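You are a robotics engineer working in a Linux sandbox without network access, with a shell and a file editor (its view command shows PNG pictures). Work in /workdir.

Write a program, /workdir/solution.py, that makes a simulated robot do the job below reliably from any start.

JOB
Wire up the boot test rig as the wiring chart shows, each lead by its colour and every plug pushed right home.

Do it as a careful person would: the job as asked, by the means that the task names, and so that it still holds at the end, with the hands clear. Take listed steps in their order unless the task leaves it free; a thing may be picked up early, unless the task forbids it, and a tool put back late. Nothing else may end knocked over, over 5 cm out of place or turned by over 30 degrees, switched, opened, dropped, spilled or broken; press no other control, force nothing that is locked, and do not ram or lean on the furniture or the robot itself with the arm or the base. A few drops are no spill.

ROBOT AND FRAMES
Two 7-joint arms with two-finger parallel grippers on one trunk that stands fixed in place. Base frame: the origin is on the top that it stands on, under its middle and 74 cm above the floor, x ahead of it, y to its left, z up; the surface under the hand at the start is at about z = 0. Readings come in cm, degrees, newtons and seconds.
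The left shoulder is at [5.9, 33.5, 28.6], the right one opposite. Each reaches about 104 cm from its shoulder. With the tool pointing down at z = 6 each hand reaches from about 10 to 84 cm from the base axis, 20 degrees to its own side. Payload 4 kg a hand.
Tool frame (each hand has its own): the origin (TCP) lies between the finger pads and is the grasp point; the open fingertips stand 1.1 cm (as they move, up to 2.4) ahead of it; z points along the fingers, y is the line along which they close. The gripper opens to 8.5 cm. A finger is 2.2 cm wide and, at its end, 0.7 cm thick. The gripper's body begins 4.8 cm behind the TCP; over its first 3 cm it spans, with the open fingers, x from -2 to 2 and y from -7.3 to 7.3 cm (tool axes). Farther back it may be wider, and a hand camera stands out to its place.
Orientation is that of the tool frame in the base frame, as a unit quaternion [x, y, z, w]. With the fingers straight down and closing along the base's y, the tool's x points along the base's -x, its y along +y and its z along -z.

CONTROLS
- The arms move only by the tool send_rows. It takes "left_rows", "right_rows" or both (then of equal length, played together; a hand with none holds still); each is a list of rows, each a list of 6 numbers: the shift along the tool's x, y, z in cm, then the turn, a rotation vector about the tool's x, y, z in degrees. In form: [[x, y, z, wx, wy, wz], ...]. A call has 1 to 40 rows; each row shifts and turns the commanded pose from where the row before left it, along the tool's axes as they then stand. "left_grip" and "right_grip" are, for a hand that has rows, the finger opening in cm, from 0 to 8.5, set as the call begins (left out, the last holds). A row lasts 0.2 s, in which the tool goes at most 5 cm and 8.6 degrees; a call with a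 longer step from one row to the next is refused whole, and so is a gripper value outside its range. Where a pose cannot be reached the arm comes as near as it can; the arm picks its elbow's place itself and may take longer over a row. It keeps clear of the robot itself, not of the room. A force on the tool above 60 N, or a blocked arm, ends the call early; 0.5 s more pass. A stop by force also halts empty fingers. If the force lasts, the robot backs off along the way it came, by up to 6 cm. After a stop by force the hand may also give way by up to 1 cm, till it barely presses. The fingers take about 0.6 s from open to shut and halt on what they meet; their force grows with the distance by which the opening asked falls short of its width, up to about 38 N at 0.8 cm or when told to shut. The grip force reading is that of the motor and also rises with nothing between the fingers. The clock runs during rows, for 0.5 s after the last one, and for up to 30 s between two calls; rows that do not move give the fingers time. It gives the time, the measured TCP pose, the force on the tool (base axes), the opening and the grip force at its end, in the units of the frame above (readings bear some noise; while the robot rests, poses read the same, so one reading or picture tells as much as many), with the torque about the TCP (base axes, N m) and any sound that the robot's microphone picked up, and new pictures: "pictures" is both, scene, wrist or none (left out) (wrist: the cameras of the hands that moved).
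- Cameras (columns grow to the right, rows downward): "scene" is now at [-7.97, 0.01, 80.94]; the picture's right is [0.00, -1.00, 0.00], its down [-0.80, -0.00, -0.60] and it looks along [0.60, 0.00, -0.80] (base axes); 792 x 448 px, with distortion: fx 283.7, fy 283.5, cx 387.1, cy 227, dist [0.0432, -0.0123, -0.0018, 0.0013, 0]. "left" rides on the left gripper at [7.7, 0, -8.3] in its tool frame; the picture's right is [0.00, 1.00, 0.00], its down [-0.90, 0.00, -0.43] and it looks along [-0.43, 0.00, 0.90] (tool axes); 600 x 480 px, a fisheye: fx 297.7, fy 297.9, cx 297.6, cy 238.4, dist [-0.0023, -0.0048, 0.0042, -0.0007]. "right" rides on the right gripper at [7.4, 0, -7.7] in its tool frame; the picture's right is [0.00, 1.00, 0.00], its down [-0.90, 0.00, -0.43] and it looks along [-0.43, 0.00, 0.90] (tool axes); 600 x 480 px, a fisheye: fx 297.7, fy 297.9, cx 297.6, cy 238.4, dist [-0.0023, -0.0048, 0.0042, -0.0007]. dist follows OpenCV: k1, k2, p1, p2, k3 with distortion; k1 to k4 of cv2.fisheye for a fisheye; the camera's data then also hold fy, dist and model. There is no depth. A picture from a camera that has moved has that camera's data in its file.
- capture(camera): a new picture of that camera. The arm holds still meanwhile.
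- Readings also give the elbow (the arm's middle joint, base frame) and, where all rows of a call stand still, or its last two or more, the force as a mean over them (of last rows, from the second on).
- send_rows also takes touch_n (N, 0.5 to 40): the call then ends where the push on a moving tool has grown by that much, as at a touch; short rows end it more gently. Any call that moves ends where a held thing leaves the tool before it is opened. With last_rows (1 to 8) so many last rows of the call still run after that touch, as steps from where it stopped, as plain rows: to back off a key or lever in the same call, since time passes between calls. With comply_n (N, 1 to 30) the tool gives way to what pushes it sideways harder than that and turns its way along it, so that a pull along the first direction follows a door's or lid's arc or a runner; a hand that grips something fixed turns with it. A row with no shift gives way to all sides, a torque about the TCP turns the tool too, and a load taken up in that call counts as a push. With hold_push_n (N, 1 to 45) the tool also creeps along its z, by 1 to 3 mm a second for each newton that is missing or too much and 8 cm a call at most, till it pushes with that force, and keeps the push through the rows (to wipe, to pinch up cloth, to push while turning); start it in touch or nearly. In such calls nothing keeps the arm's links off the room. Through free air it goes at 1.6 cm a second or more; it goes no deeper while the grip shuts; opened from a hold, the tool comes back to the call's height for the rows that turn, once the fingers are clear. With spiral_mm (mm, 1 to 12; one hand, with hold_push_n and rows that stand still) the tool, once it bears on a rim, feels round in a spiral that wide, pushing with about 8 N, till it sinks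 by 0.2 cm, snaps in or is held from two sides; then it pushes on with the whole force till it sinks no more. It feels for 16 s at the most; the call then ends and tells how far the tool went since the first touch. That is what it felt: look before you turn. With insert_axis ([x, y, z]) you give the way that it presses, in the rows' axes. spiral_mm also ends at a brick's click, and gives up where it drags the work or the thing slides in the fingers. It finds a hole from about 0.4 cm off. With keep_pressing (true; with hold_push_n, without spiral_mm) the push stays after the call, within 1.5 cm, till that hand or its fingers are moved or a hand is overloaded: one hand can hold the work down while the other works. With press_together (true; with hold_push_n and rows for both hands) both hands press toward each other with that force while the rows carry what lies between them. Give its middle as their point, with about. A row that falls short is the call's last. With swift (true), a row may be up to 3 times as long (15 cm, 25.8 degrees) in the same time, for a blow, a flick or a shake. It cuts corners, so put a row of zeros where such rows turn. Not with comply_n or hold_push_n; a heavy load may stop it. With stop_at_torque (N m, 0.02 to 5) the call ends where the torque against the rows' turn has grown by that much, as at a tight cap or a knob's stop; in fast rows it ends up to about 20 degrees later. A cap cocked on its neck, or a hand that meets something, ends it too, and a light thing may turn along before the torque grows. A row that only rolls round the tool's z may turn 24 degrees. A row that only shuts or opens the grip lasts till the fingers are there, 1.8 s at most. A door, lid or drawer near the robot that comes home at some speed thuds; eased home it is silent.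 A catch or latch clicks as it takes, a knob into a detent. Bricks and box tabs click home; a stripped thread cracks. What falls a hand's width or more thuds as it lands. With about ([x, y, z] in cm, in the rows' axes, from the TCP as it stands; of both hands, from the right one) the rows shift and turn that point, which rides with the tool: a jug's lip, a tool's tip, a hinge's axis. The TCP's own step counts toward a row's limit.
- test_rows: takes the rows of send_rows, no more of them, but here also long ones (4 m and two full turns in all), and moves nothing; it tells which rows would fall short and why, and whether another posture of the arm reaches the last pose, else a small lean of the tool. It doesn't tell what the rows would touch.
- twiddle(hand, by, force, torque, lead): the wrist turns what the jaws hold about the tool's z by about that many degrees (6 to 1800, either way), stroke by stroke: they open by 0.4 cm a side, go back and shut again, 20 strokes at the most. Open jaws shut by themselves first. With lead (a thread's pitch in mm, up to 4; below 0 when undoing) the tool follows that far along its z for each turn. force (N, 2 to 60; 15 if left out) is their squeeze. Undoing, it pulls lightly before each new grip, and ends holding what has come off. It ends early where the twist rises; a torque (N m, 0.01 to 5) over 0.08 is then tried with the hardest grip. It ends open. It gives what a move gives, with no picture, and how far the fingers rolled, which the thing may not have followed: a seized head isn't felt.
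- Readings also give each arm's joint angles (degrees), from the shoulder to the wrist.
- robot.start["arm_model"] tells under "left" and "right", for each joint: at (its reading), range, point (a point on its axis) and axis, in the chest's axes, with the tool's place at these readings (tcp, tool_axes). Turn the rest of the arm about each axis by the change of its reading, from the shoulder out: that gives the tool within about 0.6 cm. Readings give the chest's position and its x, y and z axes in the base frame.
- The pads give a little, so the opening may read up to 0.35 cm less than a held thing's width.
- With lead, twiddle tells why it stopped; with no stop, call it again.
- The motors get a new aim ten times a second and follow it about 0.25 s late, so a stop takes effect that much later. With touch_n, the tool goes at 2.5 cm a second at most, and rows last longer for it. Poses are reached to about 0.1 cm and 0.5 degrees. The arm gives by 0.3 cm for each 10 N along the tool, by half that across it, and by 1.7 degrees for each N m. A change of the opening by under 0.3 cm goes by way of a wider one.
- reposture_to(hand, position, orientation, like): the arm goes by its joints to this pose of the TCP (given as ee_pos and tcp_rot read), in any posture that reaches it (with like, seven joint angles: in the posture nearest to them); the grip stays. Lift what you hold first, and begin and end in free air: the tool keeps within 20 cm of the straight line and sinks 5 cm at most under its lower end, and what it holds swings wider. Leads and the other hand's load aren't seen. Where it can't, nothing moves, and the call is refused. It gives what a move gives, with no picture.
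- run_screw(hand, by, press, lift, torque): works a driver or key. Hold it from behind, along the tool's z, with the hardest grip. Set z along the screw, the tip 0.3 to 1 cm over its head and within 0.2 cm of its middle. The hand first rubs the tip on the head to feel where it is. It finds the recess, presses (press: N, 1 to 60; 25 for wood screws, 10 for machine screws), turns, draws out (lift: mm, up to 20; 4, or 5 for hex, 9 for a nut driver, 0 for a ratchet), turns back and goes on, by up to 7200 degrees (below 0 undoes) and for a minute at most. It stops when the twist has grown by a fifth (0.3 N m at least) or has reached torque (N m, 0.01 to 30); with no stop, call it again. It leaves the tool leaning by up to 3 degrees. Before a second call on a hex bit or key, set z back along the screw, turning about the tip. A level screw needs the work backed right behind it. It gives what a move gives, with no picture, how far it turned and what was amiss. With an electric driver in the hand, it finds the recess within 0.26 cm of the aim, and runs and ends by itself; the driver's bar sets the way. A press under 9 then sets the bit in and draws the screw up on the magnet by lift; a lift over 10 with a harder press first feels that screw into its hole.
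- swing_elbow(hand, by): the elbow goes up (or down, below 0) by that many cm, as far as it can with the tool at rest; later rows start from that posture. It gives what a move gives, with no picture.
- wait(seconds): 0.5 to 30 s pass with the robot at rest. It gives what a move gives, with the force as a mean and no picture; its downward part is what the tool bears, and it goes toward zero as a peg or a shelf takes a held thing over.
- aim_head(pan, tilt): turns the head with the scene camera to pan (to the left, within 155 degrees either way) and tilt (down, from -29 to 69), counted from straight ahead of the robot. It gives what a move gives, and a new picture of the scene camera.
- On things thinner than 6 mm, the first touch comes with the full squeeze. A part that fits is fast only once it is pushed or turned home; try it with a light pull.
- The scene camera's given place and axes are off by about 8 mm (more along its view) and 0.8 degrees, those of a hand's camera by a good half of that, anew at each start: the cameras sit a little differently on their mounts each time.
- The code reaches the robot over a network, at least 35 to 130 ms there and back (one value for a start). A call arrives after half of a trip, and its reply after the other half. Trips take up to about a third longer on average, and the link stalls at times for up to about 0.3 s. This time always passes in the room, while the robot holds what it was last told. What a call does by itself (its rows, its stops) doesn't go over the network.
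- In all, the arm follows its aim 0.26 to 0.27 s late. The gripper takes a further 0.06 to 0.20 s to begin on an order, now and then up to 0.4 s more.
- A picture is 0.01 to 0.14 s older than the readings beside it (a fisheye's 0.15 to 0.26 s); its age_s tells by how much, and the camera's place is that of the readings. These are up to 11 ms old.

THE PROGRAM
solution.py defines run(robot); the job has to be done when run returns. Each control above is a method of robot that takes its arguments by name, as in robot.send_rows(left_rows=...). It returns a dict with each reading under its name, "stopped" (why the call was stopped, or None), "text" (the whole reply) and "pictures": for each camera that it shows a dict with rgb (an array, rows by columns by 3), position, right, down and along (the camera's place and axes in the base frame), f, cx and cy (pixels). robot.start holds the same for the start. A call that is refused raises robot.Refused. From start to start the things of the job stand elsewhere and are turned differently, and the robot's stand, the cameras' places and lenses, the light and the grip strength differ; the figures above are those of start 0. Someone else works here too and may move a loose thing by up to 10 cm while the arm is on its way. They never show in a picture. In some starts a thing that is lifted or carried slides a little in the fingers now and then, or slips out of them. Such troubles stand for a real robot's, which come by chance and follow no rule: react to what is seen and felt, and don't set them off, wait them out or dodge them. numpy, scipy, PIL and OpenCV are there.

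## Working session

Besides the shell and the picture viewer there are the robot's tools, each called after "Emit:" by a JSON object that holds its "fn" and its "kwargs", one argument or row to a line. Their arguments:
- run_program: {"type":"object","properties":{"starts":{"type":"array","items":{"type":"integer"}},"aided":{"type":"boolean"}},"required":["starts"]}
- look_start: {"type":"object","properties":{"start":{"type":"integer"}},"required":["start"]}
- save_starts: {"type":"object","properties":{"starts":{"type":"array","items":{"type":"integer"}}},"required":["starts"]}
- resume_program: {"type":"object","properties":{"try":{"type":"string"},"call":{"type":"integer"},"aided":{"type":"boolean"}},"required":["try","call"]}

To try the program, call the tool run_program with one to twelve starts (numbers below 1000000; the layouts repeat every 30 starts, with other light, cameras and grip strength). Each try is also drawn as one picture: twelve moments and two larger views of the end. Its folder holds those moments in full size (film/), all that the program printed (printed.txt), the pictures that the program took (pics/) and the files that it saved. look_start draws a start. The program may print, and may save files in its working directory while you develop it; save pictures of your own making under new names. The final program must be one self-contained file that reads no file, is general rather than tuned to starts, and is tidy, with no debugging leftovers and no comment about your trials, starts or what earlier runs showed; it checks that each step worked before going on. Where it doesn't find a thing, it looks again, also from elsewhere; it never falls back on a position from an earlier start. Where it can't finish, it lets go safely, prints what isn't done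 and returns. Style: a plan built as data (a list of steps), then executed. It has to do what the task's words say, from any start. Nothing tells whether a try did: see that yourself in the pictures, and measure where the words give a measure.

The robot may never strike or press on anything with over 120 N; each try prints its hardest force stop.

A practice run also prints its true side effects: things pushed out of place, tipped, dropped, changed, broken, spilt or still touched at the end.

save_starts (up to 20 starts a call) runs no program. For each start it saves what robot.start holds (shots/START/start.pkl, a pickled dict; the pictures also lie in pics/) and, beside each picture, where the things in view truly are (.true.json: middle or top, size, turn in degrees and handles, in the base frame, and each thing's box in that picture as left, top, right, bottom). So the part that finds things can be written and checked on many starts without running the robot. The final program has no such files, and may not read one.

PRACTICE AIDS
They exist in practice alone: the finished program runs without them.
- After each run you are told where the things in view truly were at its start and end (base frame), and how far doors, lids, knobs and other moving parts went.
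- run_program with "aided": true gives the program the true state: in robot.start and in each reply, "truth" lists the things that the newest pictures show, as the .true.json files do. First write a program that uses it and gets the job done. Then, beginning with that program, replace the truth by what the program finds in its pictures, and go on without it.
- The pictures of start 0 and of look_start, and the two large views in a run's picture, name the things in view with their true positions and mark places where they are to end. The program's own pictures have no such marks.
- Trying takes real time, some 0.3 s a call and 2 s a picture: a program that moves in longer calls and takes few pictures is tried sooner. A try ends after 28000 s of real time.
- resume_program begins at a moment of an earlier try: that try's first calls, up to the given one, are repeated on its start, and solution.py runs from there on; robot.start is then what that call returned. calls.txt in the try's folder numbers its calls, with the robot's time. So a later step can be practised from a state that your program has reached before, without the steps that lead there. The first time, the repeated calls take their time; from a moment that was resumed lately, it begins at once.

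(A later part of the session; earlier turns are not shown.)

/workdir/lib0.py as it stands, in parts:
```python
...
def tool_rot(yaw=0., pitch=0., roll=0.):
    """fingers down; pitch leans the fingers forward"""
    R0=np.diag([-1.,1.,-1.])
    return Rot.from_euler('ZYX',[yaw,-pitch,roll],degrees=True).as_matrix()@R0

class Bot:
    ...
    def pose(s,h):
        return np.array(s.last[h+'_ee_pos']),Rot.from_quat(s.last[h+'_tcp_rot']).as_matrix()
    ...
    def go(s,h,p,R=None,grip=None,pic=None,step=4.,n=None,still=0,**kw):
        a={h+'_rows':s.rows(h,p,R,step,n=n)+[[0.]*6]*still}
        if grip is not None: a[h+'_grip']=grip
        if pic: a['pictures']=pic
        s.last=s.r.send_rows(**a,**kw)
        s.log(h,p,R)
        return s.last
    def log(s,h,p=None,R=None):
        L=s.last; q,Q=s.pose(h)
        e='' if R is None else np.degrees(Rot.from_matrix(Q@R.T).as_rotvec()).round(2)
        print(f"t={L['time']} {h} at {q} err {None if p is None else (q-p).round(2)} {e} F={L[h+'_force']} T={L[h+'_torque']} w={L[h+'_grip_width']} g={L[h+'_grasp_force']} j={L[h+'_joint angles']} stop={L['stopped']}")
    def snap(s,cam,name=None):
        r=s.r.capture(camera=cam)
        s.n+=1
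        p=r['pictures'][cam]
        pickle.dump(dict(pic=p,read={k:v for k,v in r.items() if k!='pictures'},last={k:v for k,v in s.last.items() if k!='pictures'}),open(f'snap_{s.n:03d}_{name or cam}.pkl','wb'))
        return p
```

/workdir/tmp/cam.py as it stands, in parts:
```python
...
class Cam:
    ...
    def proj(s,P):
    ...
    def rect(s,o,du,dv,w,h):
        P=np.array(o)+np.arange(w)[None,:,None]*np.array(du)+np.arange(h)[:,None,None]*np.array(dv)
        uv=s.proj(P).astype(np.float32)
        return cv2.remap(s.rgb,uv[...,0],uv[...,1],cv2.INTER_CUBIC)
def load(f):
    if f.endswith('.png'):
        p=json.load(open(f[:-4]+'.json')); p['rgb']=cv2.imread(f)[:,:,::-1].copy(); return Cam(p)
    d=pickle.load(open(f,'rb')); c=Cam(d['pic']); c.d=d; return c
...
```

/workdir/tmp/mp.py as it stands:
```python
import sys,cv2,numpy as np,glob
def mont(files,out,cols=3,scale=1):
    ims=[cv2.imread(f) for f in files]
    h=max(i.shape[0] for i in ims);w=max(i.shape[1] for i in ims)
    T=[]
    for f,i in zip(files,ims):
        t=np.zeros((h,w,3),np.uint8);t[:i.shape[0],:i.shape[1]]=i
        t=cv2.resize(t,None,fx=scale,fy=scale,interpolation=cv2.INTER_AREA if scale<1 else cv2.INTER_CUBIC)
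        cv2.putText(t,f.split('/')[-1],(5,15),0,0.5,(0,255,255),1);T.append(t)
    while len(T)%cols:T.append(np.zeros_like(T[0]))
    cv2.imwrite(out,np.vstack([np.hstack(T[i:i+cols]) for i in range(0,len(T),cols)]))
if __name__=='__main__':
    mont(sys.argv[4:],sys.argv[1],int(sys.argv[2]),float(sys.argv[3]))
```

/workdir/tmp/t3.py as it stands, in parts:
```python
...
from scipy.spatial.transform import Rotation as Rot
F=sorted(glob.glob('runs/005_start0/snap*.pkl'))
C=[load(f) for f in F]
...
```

View /workdir/tmp/a.png

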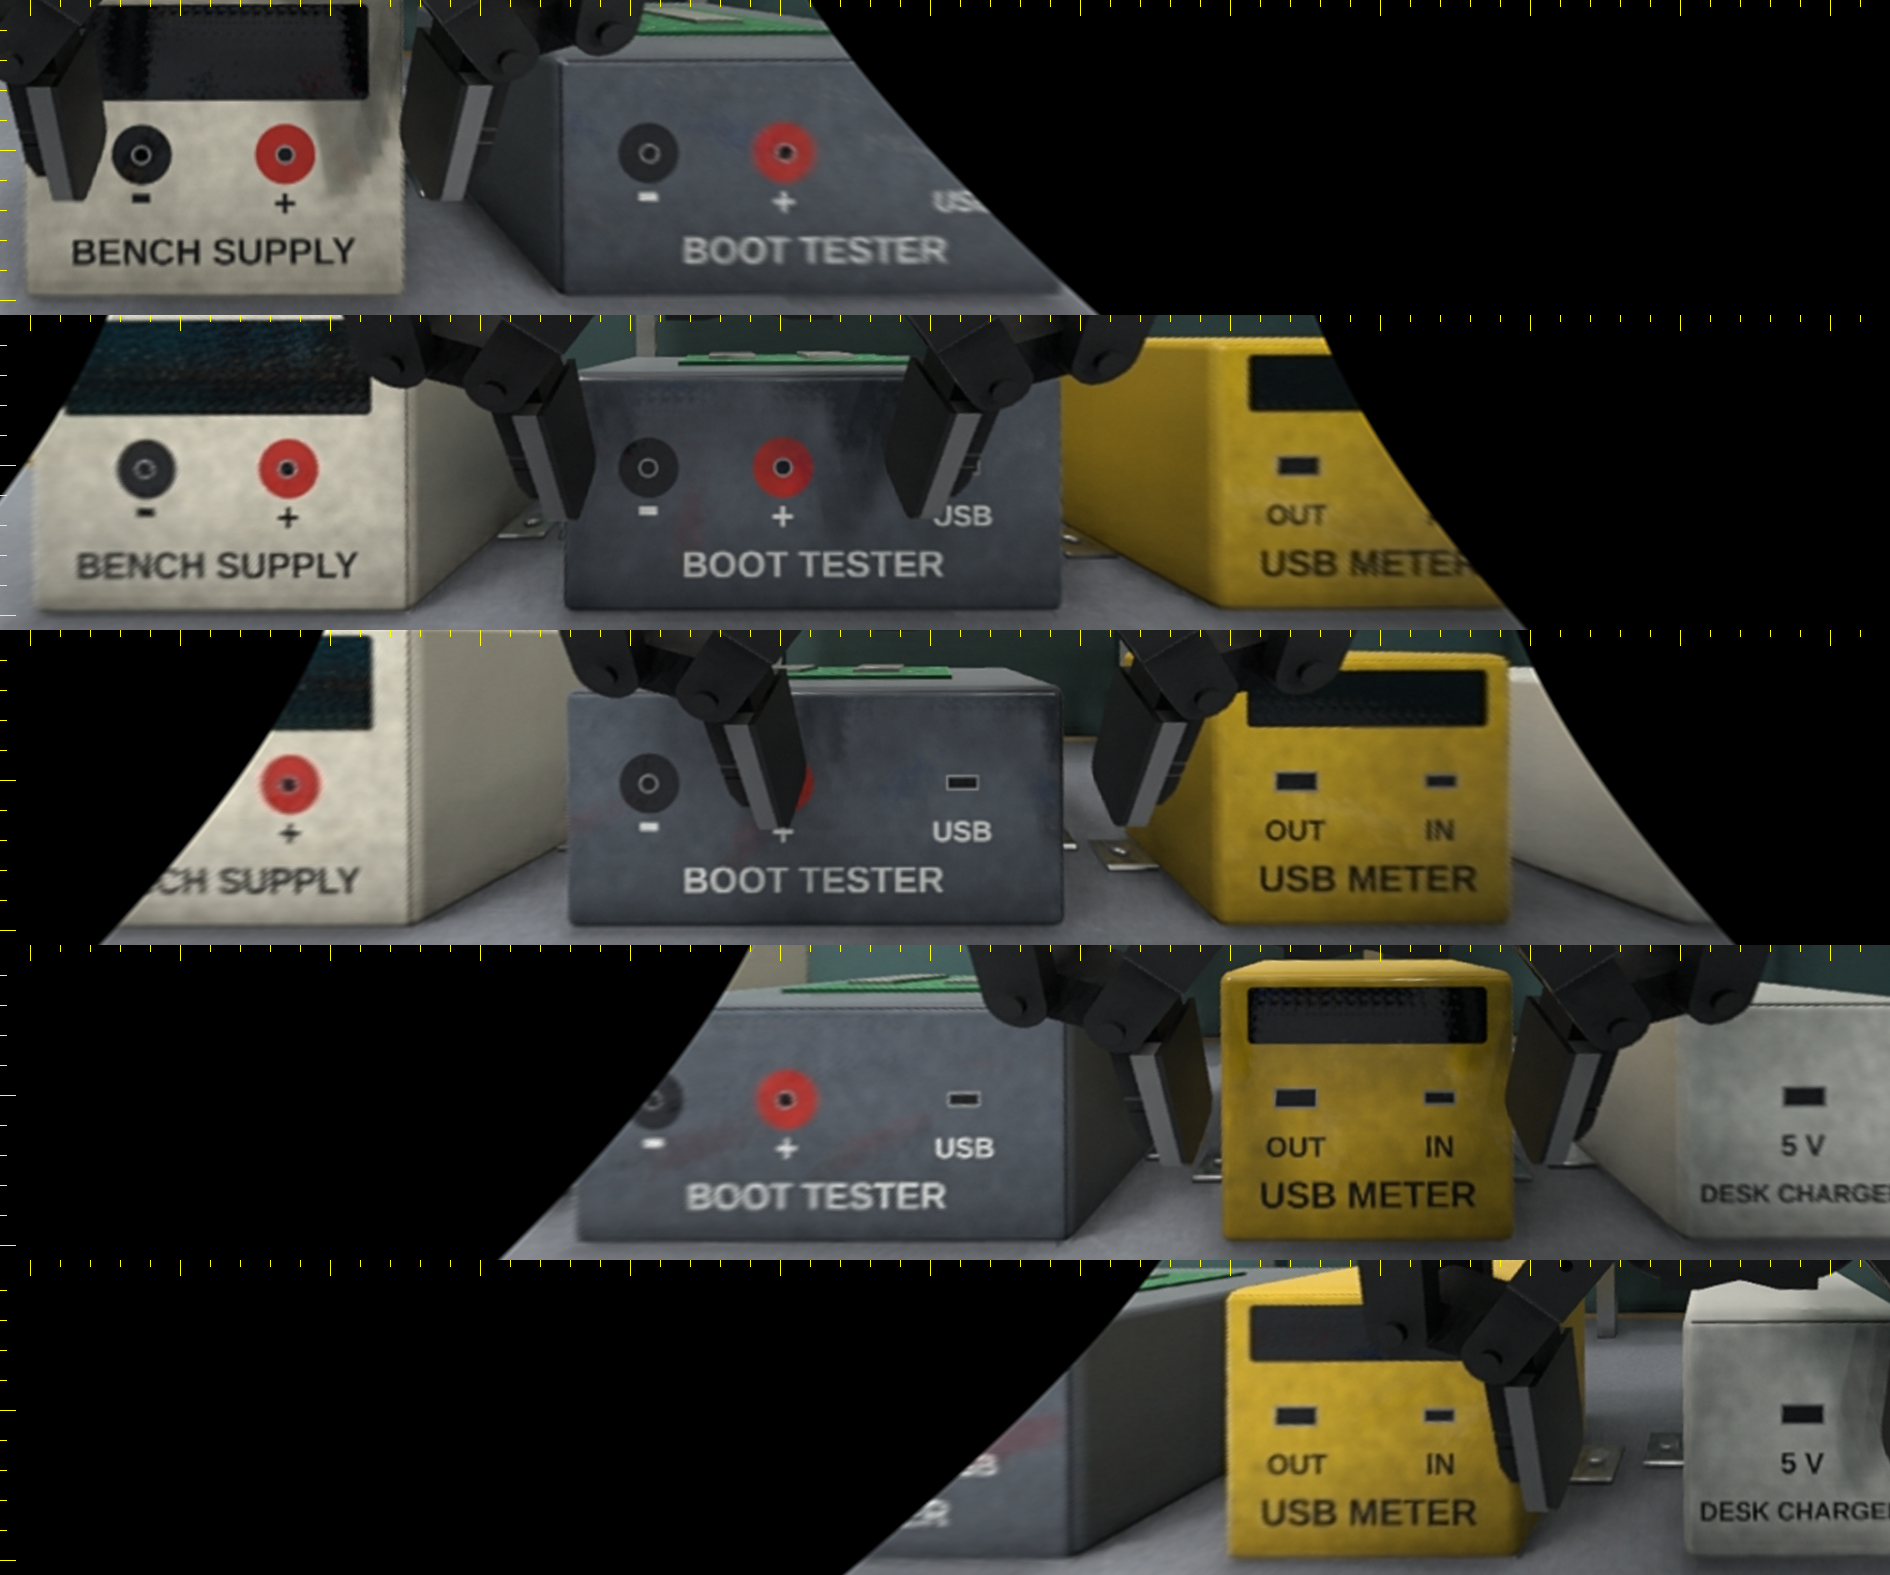

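```bash
cd /workdir; cat > tmp/t4.py <<'E'
import sys; sys.path.insert(0,'tmp')
from cam import *
from scipy.spatial.transform import Rotation as Rot
from scipy.optimize import least_squares
F=sorted(glob.glob('runs/005_start0/snap*.pkl'))[:26]
C=[load(f) for f in F]
S=[('jack',21.2,(200,195,175),(40,40,42)),('jack',16.4,(200,195,175),(170,45,40)),('jack',4.4,(75,80,90),(42,42,45)),('jack',-.1,(75,80,90),(170,45,40)),('slim',-6.1,(75,80,90),None),('wide',-17.2,(160,130,30),None),('slim',-22,(160,130,30),None),('wide',-34.1,(150,152,145),None)]
px=0.04
def templ(kind,face,ring):
    hw,hh=(30,30) if kind=='jack' else (25,16)
    y,x=np.mgrid[-hh:hh+1,-hw:hw+1]*px
    t=np.zeros(x.shape+(3,),np.float32)+face
    def put(d,col):
        a=np.clip(0.5-d/px,0,1)[...,None]; t[:]=t*(1-a)+a*np.array(col)
    if kind=='jack':
        r=np.hypot(x,y); put(r-1.0,ring); put(r-.32,(120,120,120)); put(r-.24,(30,30,35))
    else:
        a,b=(.63,.26) if kind=='wide' else (.46,.16)
        d=np.maximum(abs(x)-a,abs(y)-b); put(d-.08,(120,120,120)); put(d,(30,30,35))
    return cv2.GaussianBlur(t.astype(np.float32),(0,0),1.0)
def find(c,P,s,rad=.7):
    t=templ(s[0],s[2],s[3]); n=int(rad/px); h,w=t.shape[0]+2*n,t.shape[1]+2*n
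    o=np.array(P)+np.array([0,(w-1)/2*px,(h-1)/2*px])
    im=c.rect(o,[0,-px,0],[0,0,-px],w,h).astype(np.float32)
    m=cv2.matchTemplate(im,t,cv2.TM_CCOEFF_NORMED); j,i=np.unravel_index(m.argmax(),m.shape)
    if not(0<i<2*n and 0<j<2*n): return None,0
    di=.5*(m[j,i-1]-m[j,i+1])/(m[j,i-1]-2*m[j,i]+m[j,i+1]); dj=.5*(m[j-1,i]-m[j+1,i])/(m[j-1,i]-2*m[j,i]+m[j+1,i])
    return np.array(P)+np.array([0,-(i+di-n)*px,-(j+dj-n)*px]),m[j,i]
obs=[]
for k,c in enumerate(C):
    line=''
    for j,s in enumerate(S):
        P=[45.15,s[1],4.9]; uv=c.proj(P)
        if np.hypot(*(uv-c.c))>300 or not(15<uv[0]<585 and 15<uv[1]<465): line+=' '*20; continue
        Q,sc=find(c,P,s)
        if Q is None: line+='         --         ';continue
        line+=f'{Q[1]:7.2f}{Q[2]:5.2f} ({sc:.2f}) '
        if sc>.88: obs.append((k,j,c.proj(Q)))
    print(k,line)
pickle.dump(obs,open('tmp/obs.pkl','wb'))
def res(v,free):
    out=[]
    for k,j,uv in obs:
        c=C[k]; h=0 if k<14 else 1
        d=Cam.__new__(Cam); d.__dict__=c.__dict__.copy()
        d.o=c.o+c.R@v[6*h:6*h+3]; d.R=c.R@Rot.from_rotvec(np.radians(v[6*h+3:6*h+6])).as_matrix()
        if free:
            e=v[36+6*k:42+6*k]; d.o=d.o+e[:3]; d.R=Rot.from_rotvec(np.radians(e[3:])).as_matrix()@d.R
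        out.append(d.proj(v[12+3*j:15+3*j])-uv)
    r=np.concatenate(out)
    if free: r=np.r_[r,(v[36:].reshape(-1,6)/np.array([.1,.1,.1,.2,.2,.2])*.2).ravel()]
    return r
v0=np.r_[np.zeros(12),np.array([[45.15,s[1],4.9] for s in S]).ravel()]
r=least_squares(res,v0,args=(0,),loss='soft_l1',f_scale=.5)
np.set_printoptions(suppress=True,linewidth=200)
print(r.x[:12].round(2)); print(r.x[12:].reshape(-1,3).round(3)); print(np.sqrt(np.mean(r.fun**2)),np.median(abs(r.fun)))
r=least_squares(res,np.r_[r.x,np.zeros(26*6)],args=(1,),loss='soft_l1',f_scale=.5)
print(r.x[:12].round(2)); print(r.x[12:36].reshape(-1,3).round(3)); print(np.sqrt(np.mean(r.fun[:2*len(obs)]**2)));print(r.x[36:].reshape(-1,6).std(0).round(3))
E
python3 tmp/t4.py
```

```text
0   21.29 4.82 (0.98)   16.50 4.84 (0.99)    4.36 4.87 (0.97)   -0.16 4.89 (0.95)   -6.25 4.90 (0.87)                                                             
1   21.29 4.85 (0.98)   16.51 4.87 (0.97)    4.38 4.91 (0.97)   -0.14 4.93 (0.95)                                                                                 
2   21.26 4.86 (0.99)          --            4.43 4.91 (0.59)   -0.10 4.92 (0.89)   -6.13 4.93 (0.96)                                                             
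3          --           16.44 5.01 (0.97)    4.59 5.04 (0.63)    0.15 5.07 (0.98)                                                                                 
4   21.39 4.69 (0.99)   16.54 4.70 (0.97)    4.22 4.71 (0.86)   -0.39 4.72 (0.96)   -5.70 4.55 (0.13)          --                  --                  --         
5   21.18 4.66 (0.98)   16.44 4.69 (0.97)    4.46 4.74 (0.95)   -0.01 4.76 (0.96)   -6.00 4.77 (0.64)                                                             
6                       16.47 5.00 (0.98)    4.35 5.01 (0.80)   -0.17 5.03 (0.98)   -6.24 5.03 (0.93)  -17.53 5.06 (0.92)  -22.42 5.06 (0.88)          --         
7   21.14 4.87 (0.98)   16.40 4.88 (0.98)    4.41 4.93 (0.92)   -0.08 4.93 (0.95)   -6.21 4.47 (0.27)  -17.27 4.99 (0.95)                                         
8                                            4.38 4.90 (0.94)   -0.49 5.00 (0.15)   -6.07 4.92 (0.92)  -17.20 4.96 (0.96)  -22.02 4.98 (0.95)                     
9   21.34 4.66 (0.98)   16.53 4.69 (0.97)          --           -0.09 4.75 (0.93)   -6.07 4.75 (0.93)  -17.52 4.44 (0.28)  -22.07 4.82 (0.93)                     
10                                            4.32 4.85 (0.95)   -0.15 4.87 (0.96)          --          -17.18 4.93 (0.95)  -22.05 4.95 (0.59)  -34.16 4.99 (0.98) 
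11                                                               -0.20 4.86 (0.95)   -6.11 4.87 (0.95)  -17.17 4.91 (0.96)  -21.97 4.92 (0.94)  -34.13 4.96 (0.98) 
12                                                                                   -6.17 4.81 (0.93)  -17.17 4.85 (0.53)  -21.99 4.87 (0.92)  -34.15 4.91 (0.57) 
13                                                                                                      -17.19 4.81 (0.96)  -21.97 4.83 (0.96)  -34.07 4.87 (0.98) 
14                                                                                   -6.48 4.38 (0.88)  -16.72 4.32 (0.59)          --                  --         
15                                                               -0.67 4.45 (0.90)   -6.06 4.42 (0.92)          --                  --          -33.96 5.03 (0.18) 
16                                            4.27 4.55 (0.87)    0.18 4.53 (0.91)          --          -17.50 4.78 (0.30)          --                             
17          --           15.93 4.48 (0.34)          --            0.46 4.31 (0.04)          --          -17.56 4.60 (0.19)          --                             
18                                            4.17 4.65 (0.85)    0.11 4.61 (0.88)          --                  --          -21.50 5.18 (0.20)          --         
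19   20.87 4.69 (0.91)   16.48 4.69 (0.92)          --                  --                  --                  --                                                 
20                                            4.93 4.38 (0.49)    0.54 4.44 (0.92)          --          -17.53 4.67 (0.29)          --          -33.47 4.91 (0.36) 
21                              --                  --                  --                  --          -16.77 4.76 (0.32)                                         
22   20.56 4.55 (0.87)   16.29 4.53 (0.87)          --            0.22 4.45 (0.06)   -6.00 4.69 (0.32)                                                             
23          --                  --                  --            0.43 4.77 (0.14)          --                  --                                                 
24   21.56 4.55 (0.69)          --                  --                  --           -5.51 4.72 (0.22)                                                             
25          --                  --            4.64 4.62 (0.05)    0.14 4.92 (0.05)                                                                                 
[ 0.52 -0.09 -0.24 -0.12  0.29  0.06 -0.74 -0.18 -1.81 -0.47  0.31 -0.29]
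[[ 44.963  21.893   4.995]
 [ 44.965  17.105   4.999]
 [ 44.95    5.002   5.007]
 [ 44.952   0.503   5.011]
 [ 44.931  -5.485   5.009]
 [ 44.919 -16.586   5.029]
 [ 44.928 -21.385   5.021]
 [ 44.931 -33.481   5.032]]
0.13623863897736233 0.08547516209890205
[ 0.54 -0.1  -0.23 -0.16  0.29  0.07 -0.68 -0.15 -1.8  -0.37  0.24 -0.28]
[[ 44.969  21.92    4.988]
 [ 44.974  17.129   4.987]
 [ 44.958   5.02    4.999]
 [ 44.96    0.518   4.999]
 [ 44.935  -5.468   5.005]
 [ 44.927 -16.569   5.017]
 [ 44.93  -21.365   5.014]
 [ 44.929 -33.474   5.019]]
0.02854685496899126
[0.008 0.006 0.005 0.013 0.006 0.015]
```

```bash
cd /workdir; cat > tmp/t5.py <<'E'
import sys; sys.path.insert(0,'tmp')
from cam import *
from scipy.spatial.transform import Rotation as Rot
F=sorted(glob.glob('runs/005_start0/snap*.pkl'))
C=[load(f) for f in F]
v=np.array([0.52,-0.09,-0.24,-0.12,0.29,0.06])
for c in C[:14]:
    c.o=c.o+c.R@v[:3]; c.R=c.R@Rot.from_rotvec(np.radians(v[3:])).as_matrix()
k=70
def view(c,ctr,yaw,z):
    a=np.radians(yaw); f=np.array([np.cos(a),np.sin(a),0]); l=np.array([-np.sin(a),np.cos(a),0])
    o=np.array([*ctr,z])-3.5*f+1.5*l
    im=c.rect(o,f/k,-l/k,7*k,3*k)[:,:,::-1].copy()
    for i in range(0,71): cv2.line(im,(i*7,0),(i*7,5 if i%5 else 14),(0,255,255),1)
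    for i in range(0,31): cv2.line(im,(0,i*7),(5 if i%5 else 14,i*7),(0,255,255),1)
    im[::4,int(3.5*k)]=(0,255,255)
    return im
rows=[]
rows.append([view(C[i],(39.1,13.1),0,.6) for i in (0,2,9)]+[view(C[7],(39.0,4.1),0,.6)])
rows.append([view(C[i],(34.8,-11.2),9,z) for i in (10,9) for z in (.9,.67)])
rows.append([view(C[i],(37.6,-26.5),-2,z) for i in (12,13) for z in (.9,.67)])
rows.append([view(C[i],(37.7,-17.5),-2,z) for i in (11,9) for z in (.8,.52)])
rows.append([view(C[i],(33.2,-2.3),9,z) for i in (9,5) for z in (.8,.52)])
cv2.imwrite('tmp/a.png',np.vstack([np.hstack(r) for r in rows]))
for i in (0,2,9,10,11,12,13,5): print(i,C[i].o.round(1))
E
python3 tmp/t5.py
```

```text
0 [31.6 18.1 16.2]
2 [30.3 10.7 11.2]
9 [30.  -4.6 18.4]
10 [ 29.1 -11.3  12.4]
11 [ 31.2 -18.   10.4]
12 [ 30.7 -24.3  12.2]
13 [ 32.1 -30.5  12.1]
5 [30.7 -0.4 14. ]
```

View /workdir/tmp/a.png

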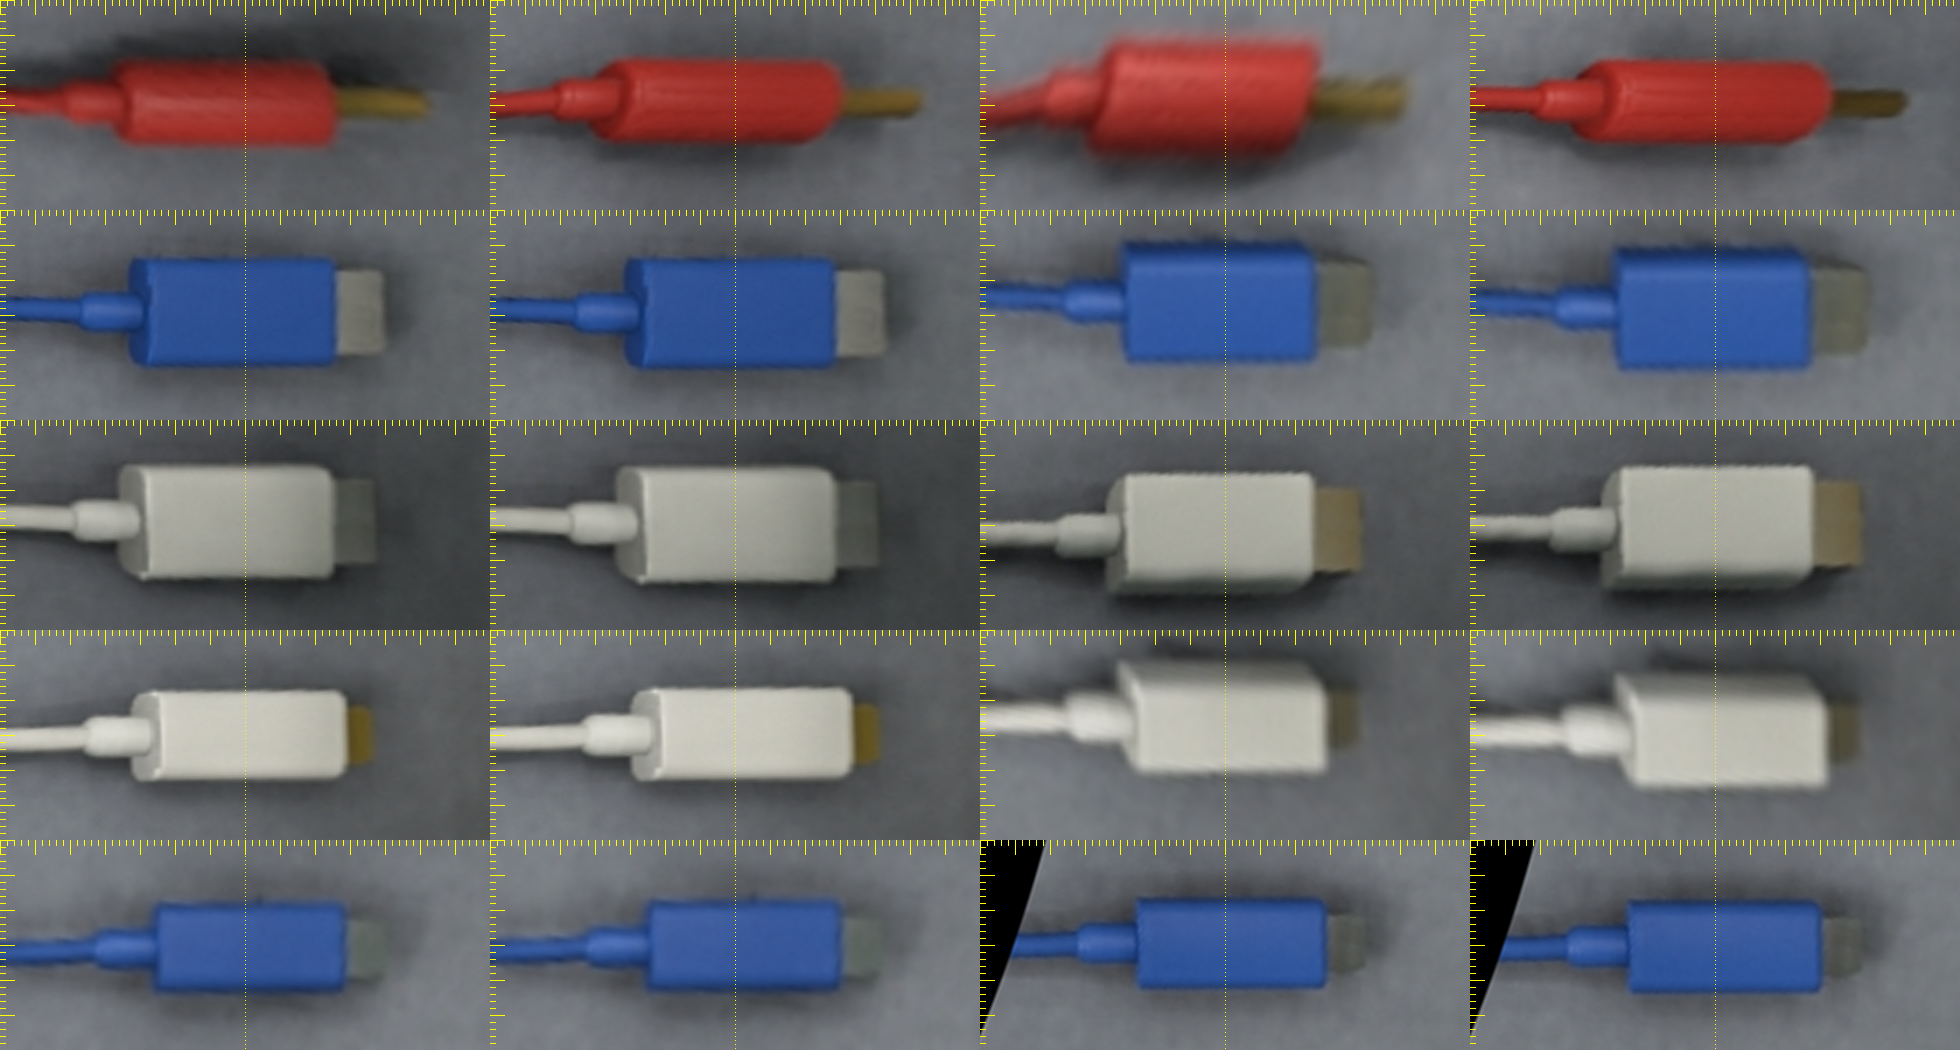

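```bash
cd /workdir; cat >> lib0.py <<'E'
    def fine(s,h,p,R,tol=.04,k=4):
        for i in range(k):
            q,Q=s.pose(h)
            if np.abs(q-p).max()<tol: break
            s.go(h,p,R,still=1)
    def truth(s,name,near):
        t=[x for x in s.r.capture(camera='scene')['truth'] if x['name']==name]
        t=min(t,key=lambda x:np.linalg.norm(np.array(x['centre'][:2])-near[:2]))
        print('TRUTH',t); return t
    def tail(s):
        print('   TEXT',[l for l in s.last['text'].split('\n') if not l.startswith(('left','right','chest','head','time'))], [k for k in s.last if not k.startswith(('left','right','chest','head','time'))])
E
cat > main.py <<'E'
def run(robot):
    b=Bot(robot)
    b.go('right',[40,-40,30],tool_rot())
    h='left'
    R=tool_rot(0,12)
    b.go(h,[38,13,10],R,grip=3.,still=2)
    p0,_=b.pose(h)
    for d in ([0,.05,0],)*4+([0,-.05,0],)*4+([0,0,0],)*2+([0,0,.05],)*4+([0,0,-.05],)*4:
        b.last=robot.send_rows(left_rows=[[*map(float,R.T@np.array(d)),0,0,0]]); print(d,(b.pose(h)[0]-p0).round(2))
    G=np.array([39.1+1.1-1.7,13.1,.6])
    P=G-R[:,2]*1.8
    b.go(h,P+[0,0,1.5],R,still=2); b.fine(h,P+[0,0,1.5],R); b.snap(h)
    b.go(h,P+[0,0,-1],R,step=.2,touch_n=3); b.tail()
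    q,_=b.pose(h)
    b.last=robot.send_rows(left_rows=[[*map(float,R.T@np.array([0,0,.2])),0,0,0]]); b.log(h)
    b.last=robot.send_rows(left_rows=[[0]*6],left_grip=0); b.log(h); b.tail(); b.snap(h)
    q,Q=b.pose(h)
    off=Q.T@(np.array([39.1+2.6,13.1,.6])-q); print('tip in tool',off)
    b.go(h,q+[0,0,4.4],R,step=1.5,still=2); b.snap(h)
    S=np.array([44.95,17.1,5.0])
    P=S-R@off
    b.go(h,P-[.6,0,0],R,step=1.5,still=2); b.fine(h,P-[.6,0,0],R); b.snap(h); b.snap('scene')
    b.go(h,P+[1.7,0,0],R,step=.1,touch_n=5); b.tail(); print('depth',b.pose(h)[0]-P); b.snap(h)
    b.last=robot.send_rows(left_rows=[[0]*6]*2,hold_push_n=25,spiral_mm=4,insert_axis=[*map(float,R.T@np.array([1.,0,0]))]); b.log(h); b.tail(); print('depth',b.pose(h)[0]-P); b.snap(h)
    b.last=robot.wait(seconds=.5); b.log(h)
    b.last=robot.send_rows(left_rows=[[0]*6],left_grip=2.5); b.log(h); b.tail(); b.snap(h)
    q,Q=b.pose(h)
    b.go(h,q+[-1,0,4],R,step=1.5,still=2); b.snap(h);b.snap('scene')
    b.go(h,[34,10,12],tool_rot(),grip=8.5,still=2); b.snap(h)
E
cat lib0.py main.py > solution.py
```

```text
(no output)
```

Emit:
{"fn": "run_program", "kwargs": {
  "starts": [0],
  "aided": true
}}

```text
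start 0: the program ran to its end; ended at 54 s after 51 calls; force stops 0; side effects: none; picture: runs/006_start0/film.png
truly, at the start (base frame, cm): black lead middle [27.0, 26.0, 0.2]; black banana plug middle [35.9, 32.7, 0.6], turned -77.0 degrees; black banana plug middle [37.9, 23.9, 0.6], turned -77.0 degrees; red lead middle [28.9, 8.7, 0.2]; red banana plug middle [39.1, 13.1, 0.6], turned -90.0 degrees; red banana plug middle [39.0, 4.1, 0.6], turned -90.0 degrees; blue lead middle [24.3, -8.3, 0.2]; blue slim usb plug middle [33.2, -2.3, 0.4], turned -81.0 degrees; blue wide usb plug middle [34.8, -11.2, 0.5], turned -81.0 degrees; white lead middle [27.9, -21.7, 0.2]; white slim usb plug middle [37.7, -17.5, 0.4], turned -92.0 degrees; white wide usb plug middle [37.6, -26.5, 0.5], turned -92.0 degrees
truly, at the end (base frame, cm): black lead middle [27.0, 26.0, 0.2]; black banana plug middle [35.9, 32.7, 0.6], turned -77.0 degrees; black banana plug middle [37.9, 23.9, 0.6], turned -77.0 degrees; red lead middle [32.0, 12.6, 1.6]; red banana plug middle [44.0, 17.1, 5.0], turned -90.0 degrees; red banana plug middle [39.1, 3.8, 0.6], turned -106.0 degrees; blue lead middle [24.3, -8.3, 0.2]; blue slim usb plug middle [33.2, -2.3, 0.4], turned -81.0 degrees; blue wide usb plug middle [34.8, -11.2, 0.5], turned -81.0 degrees; white lead middle [27.9, -21.7, 0.2]; white slim usb plug middle [37.7, -17.5, 0.4], turned -92.0 degrees; white wide usb plug middle [37.6, -26.5, 0.5], turned -92.0 degrees
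.01] w=1.21 g=37.4 j=[9.5, 30.5, -26.2, 126.7, 53.4, 24.2, 99.6] stop=None
t=34.6 left at [40.8  17.03  7.14] err [-0.07 -0.02  0.  ] [ 0.24 -0.29 -0.09] F=[0.1, -0.2, 0.8] T=[0.01, 0.03, 0.02] w=1.21 g=37.7 j=[10.5, 30.2, -25.2, 127.2, 54.5, 23.5, 98.3] stop=None
t=35.6 left at [40.82 17.03  7.14] err [-0.05 -0.02  0.  ] [-0.23  0.18 -0.02] F=[-0.3, 0.2, -0.1] T=[-0.01, 0.0, 0.01] w=1.21 g=37.5 j=[9.0, 30.4, -26.3, 127.0, 53.5, 23.5, 99.8] stop=None
t=40.2 left at [42.51 17.08  7.1 ] err [-0.66  0.03 -0.04] [-0.15  0.07  0.33] F=[0.0, 1.4, -0.7] T=[0.05, 0.02, 0.03] w=1.21 g=37.7 j=[7.9, 31.7, -26.8, 124.4, 52.8, 25.0, 101.7] stop=stopped in row 19 (left hand): the force on the tool changed by as much as was asked; the commanded pose now lies on the row's line, as far along as the tool got
   TEXT ["stopped in row 19 (left hand): the force on the tool changed by as much as was asked; the commanded pose now lies on the row's line, as far along as the tool got"] ['stopped', 'text', 'stopped in row 19 (left hand)', 'truth', 'pictures']
depth [ 1.04252004  0.02845924 -0.03572139]
t=48.1 left at [43.31 16.99  7.15] err None  F=[0.6, 0.6, -1.6] T=[0.0, 0.04, 0.04] w=1.21 g=37.6 j=[5.3, 34.9, -31.6, 118.3, 46.6, 34.1, 109.3] stop=stopped in row 2 (left hand): it sank and bears again, or is held from two sides; the commanded pose is now the measured one
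   TEXT ['the left tool went since the first touch: [0.7, -0.07, 0.04]', 'heard: snap', 'stopped in row 2 (left hand): it sank and bears again, or is held from two sides; the commanded pose is now the measured one'] ['stopped', 'text', 'the left tool went since the first touch', 'heard', 'stopped in row 2 (left hand)', 'truth', 'pictures']
depth [ 1.84252004 -0.06154076  0.01427861]
t=49.3 left at [43.31 16.99  7.15] err None  F=[-0.5, -0.3, -1.4] T=[-0.04, 0.04, -0.01] w=1.21 g=37.8 j=[5.2, 34.9, -31.6, 118.2, 46.6, 34.1, 109.4] stop=None
t=50.3 left at [43.32 16.99  7.15] err None  F=[0.1, -0.1, 0.6] T=[0.04, 0.0, 0.0] w=2.55 g=0.1 j=[5.2, 34.9, -31.6, 118.2, 46.6, 34.1, 109.4] stop=None
   TEXT [] ['stopped', 'text', 'truth', 'pictures']
t=52.0 left at [42.44 17.05 11.07] err [ 0.12  0.06 -0.08] [-0.33  0.29 -0.15] F=[-0.8, 0.0, 0.0] T=[0.01, -0.02, 0.02] w=2.55 g=0.1 j=[0.8, 27.7, -35.5, 121.9, 43.8, 32.0, 111.3] stop=None
t=53.7 left at [33.77 10.04 11.94] err [-0.23  0.04 -0.06] [ 0.11 -0.23  0.11] F=[-0.5, 1.3, -0.8] T=[0.04, 0.02, 0.01] w=8.53 g=0.0 j=[7.3, 30.2, -44.3, 117.2, 30.5, 44.3, 109.6] stop=None
```

```bash
cd /workdir; d=$(ls -d runs/*/ | tail -1); echo $d; sed 's/ j=\[[^]]*\]//' $d/printed.txt | cut -c1-400 | head -45;  python3 tmp/mp.py tmp/a.png 3 1 $(ls $d/pics/*left.png | tail -9)
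```

```text
runs/006_start0/
t=1.8 right at [ 40.21 -39.98  30.07] err [0.21 0.02 0.07] [ 0.23 -0.34  0.  ] F=[-1.0, 0.2, -0.1] T=[0.03, 0.01, -0.01] w=8.52 g=0.0 stop=None
t=4.0 left at [38.05 13.08  9.89] err [ 0.05  0.08 -0.11] [ 0.24 -0.05 -0.09] F=[-0.7, 0.0, -0.1] T=[0.0, -0.03, 0.0] w=3.03 g=0.1 stop=None
[0, 0.05, 0] [0.02 0.   0.  ]
[0, 0.05, 0] [0.02 0.   0.  ]
[0, 0.05, 0] [-0.08  0.09  0.02]
[0, 0.05, 0] [-0.09  0.08  0.01]
[0, -0.05, 0] [-0.09  0.08  0.01]
[0, -0.05, 0] [-0.08  0.02  0.09]
[0, -0.05, 0] [-0.07 -0.13  0.11]
[0, -0.05, 0] [-0.07 -0.11  0.1 ]
[0, 0, 0] [-0.07 -0.12  0.11]
[0, 0, 0] [-0.07 -0.12  0.11]
[0, 0, 0.05] [-0.07 -0.1   0.21]
[0, 0, 0.05] [-0.08 -0.11  0.32]
[0, 0, 0.05] [-0.09 -0.11  0.31]
[0, 0, 0.05] [-0.09 -0.11  0.31]
[0, 0, -0.05] [-0.09 -0.11  0.31]
[0, 0, -0.05] [ 0.04 -0.12  0.16]
[0, 0, -0.05] [ 0.03 -0.11  0.08]
[0, 0, -0.05] [ 0.05 -0.11  0.09]
t=19.6 left at [38.   13.09  3.56] err [-0.13 -0.01 -0.3 ] [-0.24  0.07  0.09] F=[-0.4, -0.1, 0.4] T=[0.0, 0.0, -0.02] w=3.03 g=0.1 stop=None
t=20.6 left at [38.22 13.17  4.01] err [0.09 0.07 0.15] [-0.24  0.07  0.09] F=[0.2, -0.4, 0.1] T=[-0.04, 0.03, 0.0] w=3.03 g=0.0 stop=None
t=21.6 left at [38.09 13.07  3.92] err [-0.04 -0.03  0.06] [0.23 0.07 0.02] F=[1.0, 0.5, -0.3] T=[-0.01, 0.0, -0.02] w=3.03 g=0.0 stop=None
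t=22.6 left at [38.1  13.07  3.93] err [-0.03 -0.03  0.07] [0.23 0.07 0.02] F=[0.1, 0.2, 0.0] T=[0.0, 0.0, -0.01] w=3.03 g=0.1 stop=None
t=23.6 left at [38.08 13.19  3.79] err [-0.05  0.09 -0.07] [-0.23 -0.4  -0.02] F=[0.2, 0.2, -0.1] T=[-0.01, -0.04, 0.01] w=3.03 g=0.1 stop=None
t=26.1 left at [38.15 13.06  2.54] err [ 0.02 -0.04  1.18] [-0.24  0.07  0.09] F=[0.3, -0.1, 1.3] T=[-0.01, 0.01, -0.01] w=3.03 g=0.0 stop=stopped in row 9 (left hand): the force on the tool changed by as much as was asked; the commanded pose now lies on the row's line, as far along as the tool got
   TEXT ["stopped in row 9 (left hand): the force on the tool changed by as much as was asked; the commanded pose now lies on the row's line, as far along as the tool got"] ['stopped', 'text', 'stopped in row 9 (left hand)', 'truth', 'pictures']
t=26.9 left at [38.22 13.05  2.75] err None  F=[-0.5, 0.5, 0.1] T=[0.03, 0.01, -0.03] w=3.03 g=0.1 stop=None
t=28.1 left at [38.22 13.06  2.74] err None  F=[0.5, 0.5, -0.1] T=[-0.03, -0.04, 0.02] w=1.21 g=37.5 stop=None
   TEXT [] ['stopped', 'text', 'truth', 'pictures']
tip in tool [-2.96237718  0.04845924  2.81310739]
t=29.8 left at [38.25 13.11  7.06] err [ 0.03  0.05 -0.08] [ 0.24  0.07 -0.09] F=[0.4, -0.7, -0.7] T=[-0.02, -0.01, 0.02] w=1.21 g=37.8 stop=None
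t=31.6 left at [40.82 17.13  7.18] err [-0.05  0.08  0.04] [ 0.24 -0.29 -0.09] F=[-0.3, 0.1, -0.4] T=[0.02, 0.03, -0.04] w=1.21 g=37.4 stop=None
t=32.6 left at [40.88 16.94  7.16] err [ 0.01 -0.11  0.02] [-0.34  0.18 -0.04] F=[-0.4, 0.9, -0.9] T=[0.01, 0.03, -0.01] w=1.21 g=38.0 stop=None
t=33.6 left at [40.82 17.02  7.15] err [-0.05 -0.03  0.01] [ 0.24  0.18 -0.09] F=[0.5, -0.1, 0.0] T=[-0.03, 0.06, 0.01] w=1.21 g=37.4 stop=None
t=34.6 left at [40.8  17.03  7.14] err [-0.07 -0.02  0.  ] [ 0.24 -0.29 -0.09] F=[0.1, -0.2, 0.8] T=[0.01, 0.03, 0.02] w=1.21 g=37.7 stop=None
t=35.6 left at [40.82 17.03  7.14] err [-0.05 -0.02  0.  ] [-0.23  0.18 -0.02] F=[-0.3, 0.2, -0.1] T=[-0.01, 0.0, 0.01] w=1.21 g=37.5 stop=None
t=40.2 left at [42.51 17.08  7.1 ] err [-0.66  0.03 -0.04] [-0.15  0.07  0.33] F=[0.0, 1.4, -0.7] T=[0.05, 0.02, 0.03] w=1.21 g=37.7 stop=stopped in row 19 (left hand): the force on the tool changed by as much as was asked; the commanded pose now lies on the row's line, as far along as the tool got
   TEXT ["stopped in row 19 (left hand): the force on the tool changed by as much as was asked; the commanded pose now lies on the row's line, as far along as the tool got"] ['stopped', 'text', 'stopped in row 19 (left hand)', 'truth', 'pictures']
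depth [ 1.04252004  0.02845924 -0.03572139]
t=48.1 left at [43.31 16.99  7.15] err None  F=[0.6, 0.6, -1.6] T=[0.0, 0.04, 0.04] w=1.21 g=37.6 stop=stopped in row 2 (left hand): it sank and bears again, or is held from two sides; the commanded pose is now the measured one
   TEXT ['the left tool went since the first touch: [0.7, -0.07, 0.04]', 'heard: snap', 'stopped in row 2 (left hand): it sank and bears again, or is held from two sides; the commanded pose is now the measured one'] ['stopped', 'text', 'the left tool went since the first touch', 'heard', 'stopped in row 2 (left hand)', 'truth', 'pictures']
depth [ 1.84252004 -0.06154076  0.01427861]
t=49.3 left at [43.31 16.99  7.15] err None  F=[-0.5, -0.3, -1.4] T=[-0.04, 0.04, -0.01] w=1.21 g=37.8 stop=None
t=50.3 left at [43.32 16.99  7.15] err None  F=[0.1, -0.1, 0.6] T=[0.04, 0.0, 0.0] w=2.55 g=0.1 stop=None
```

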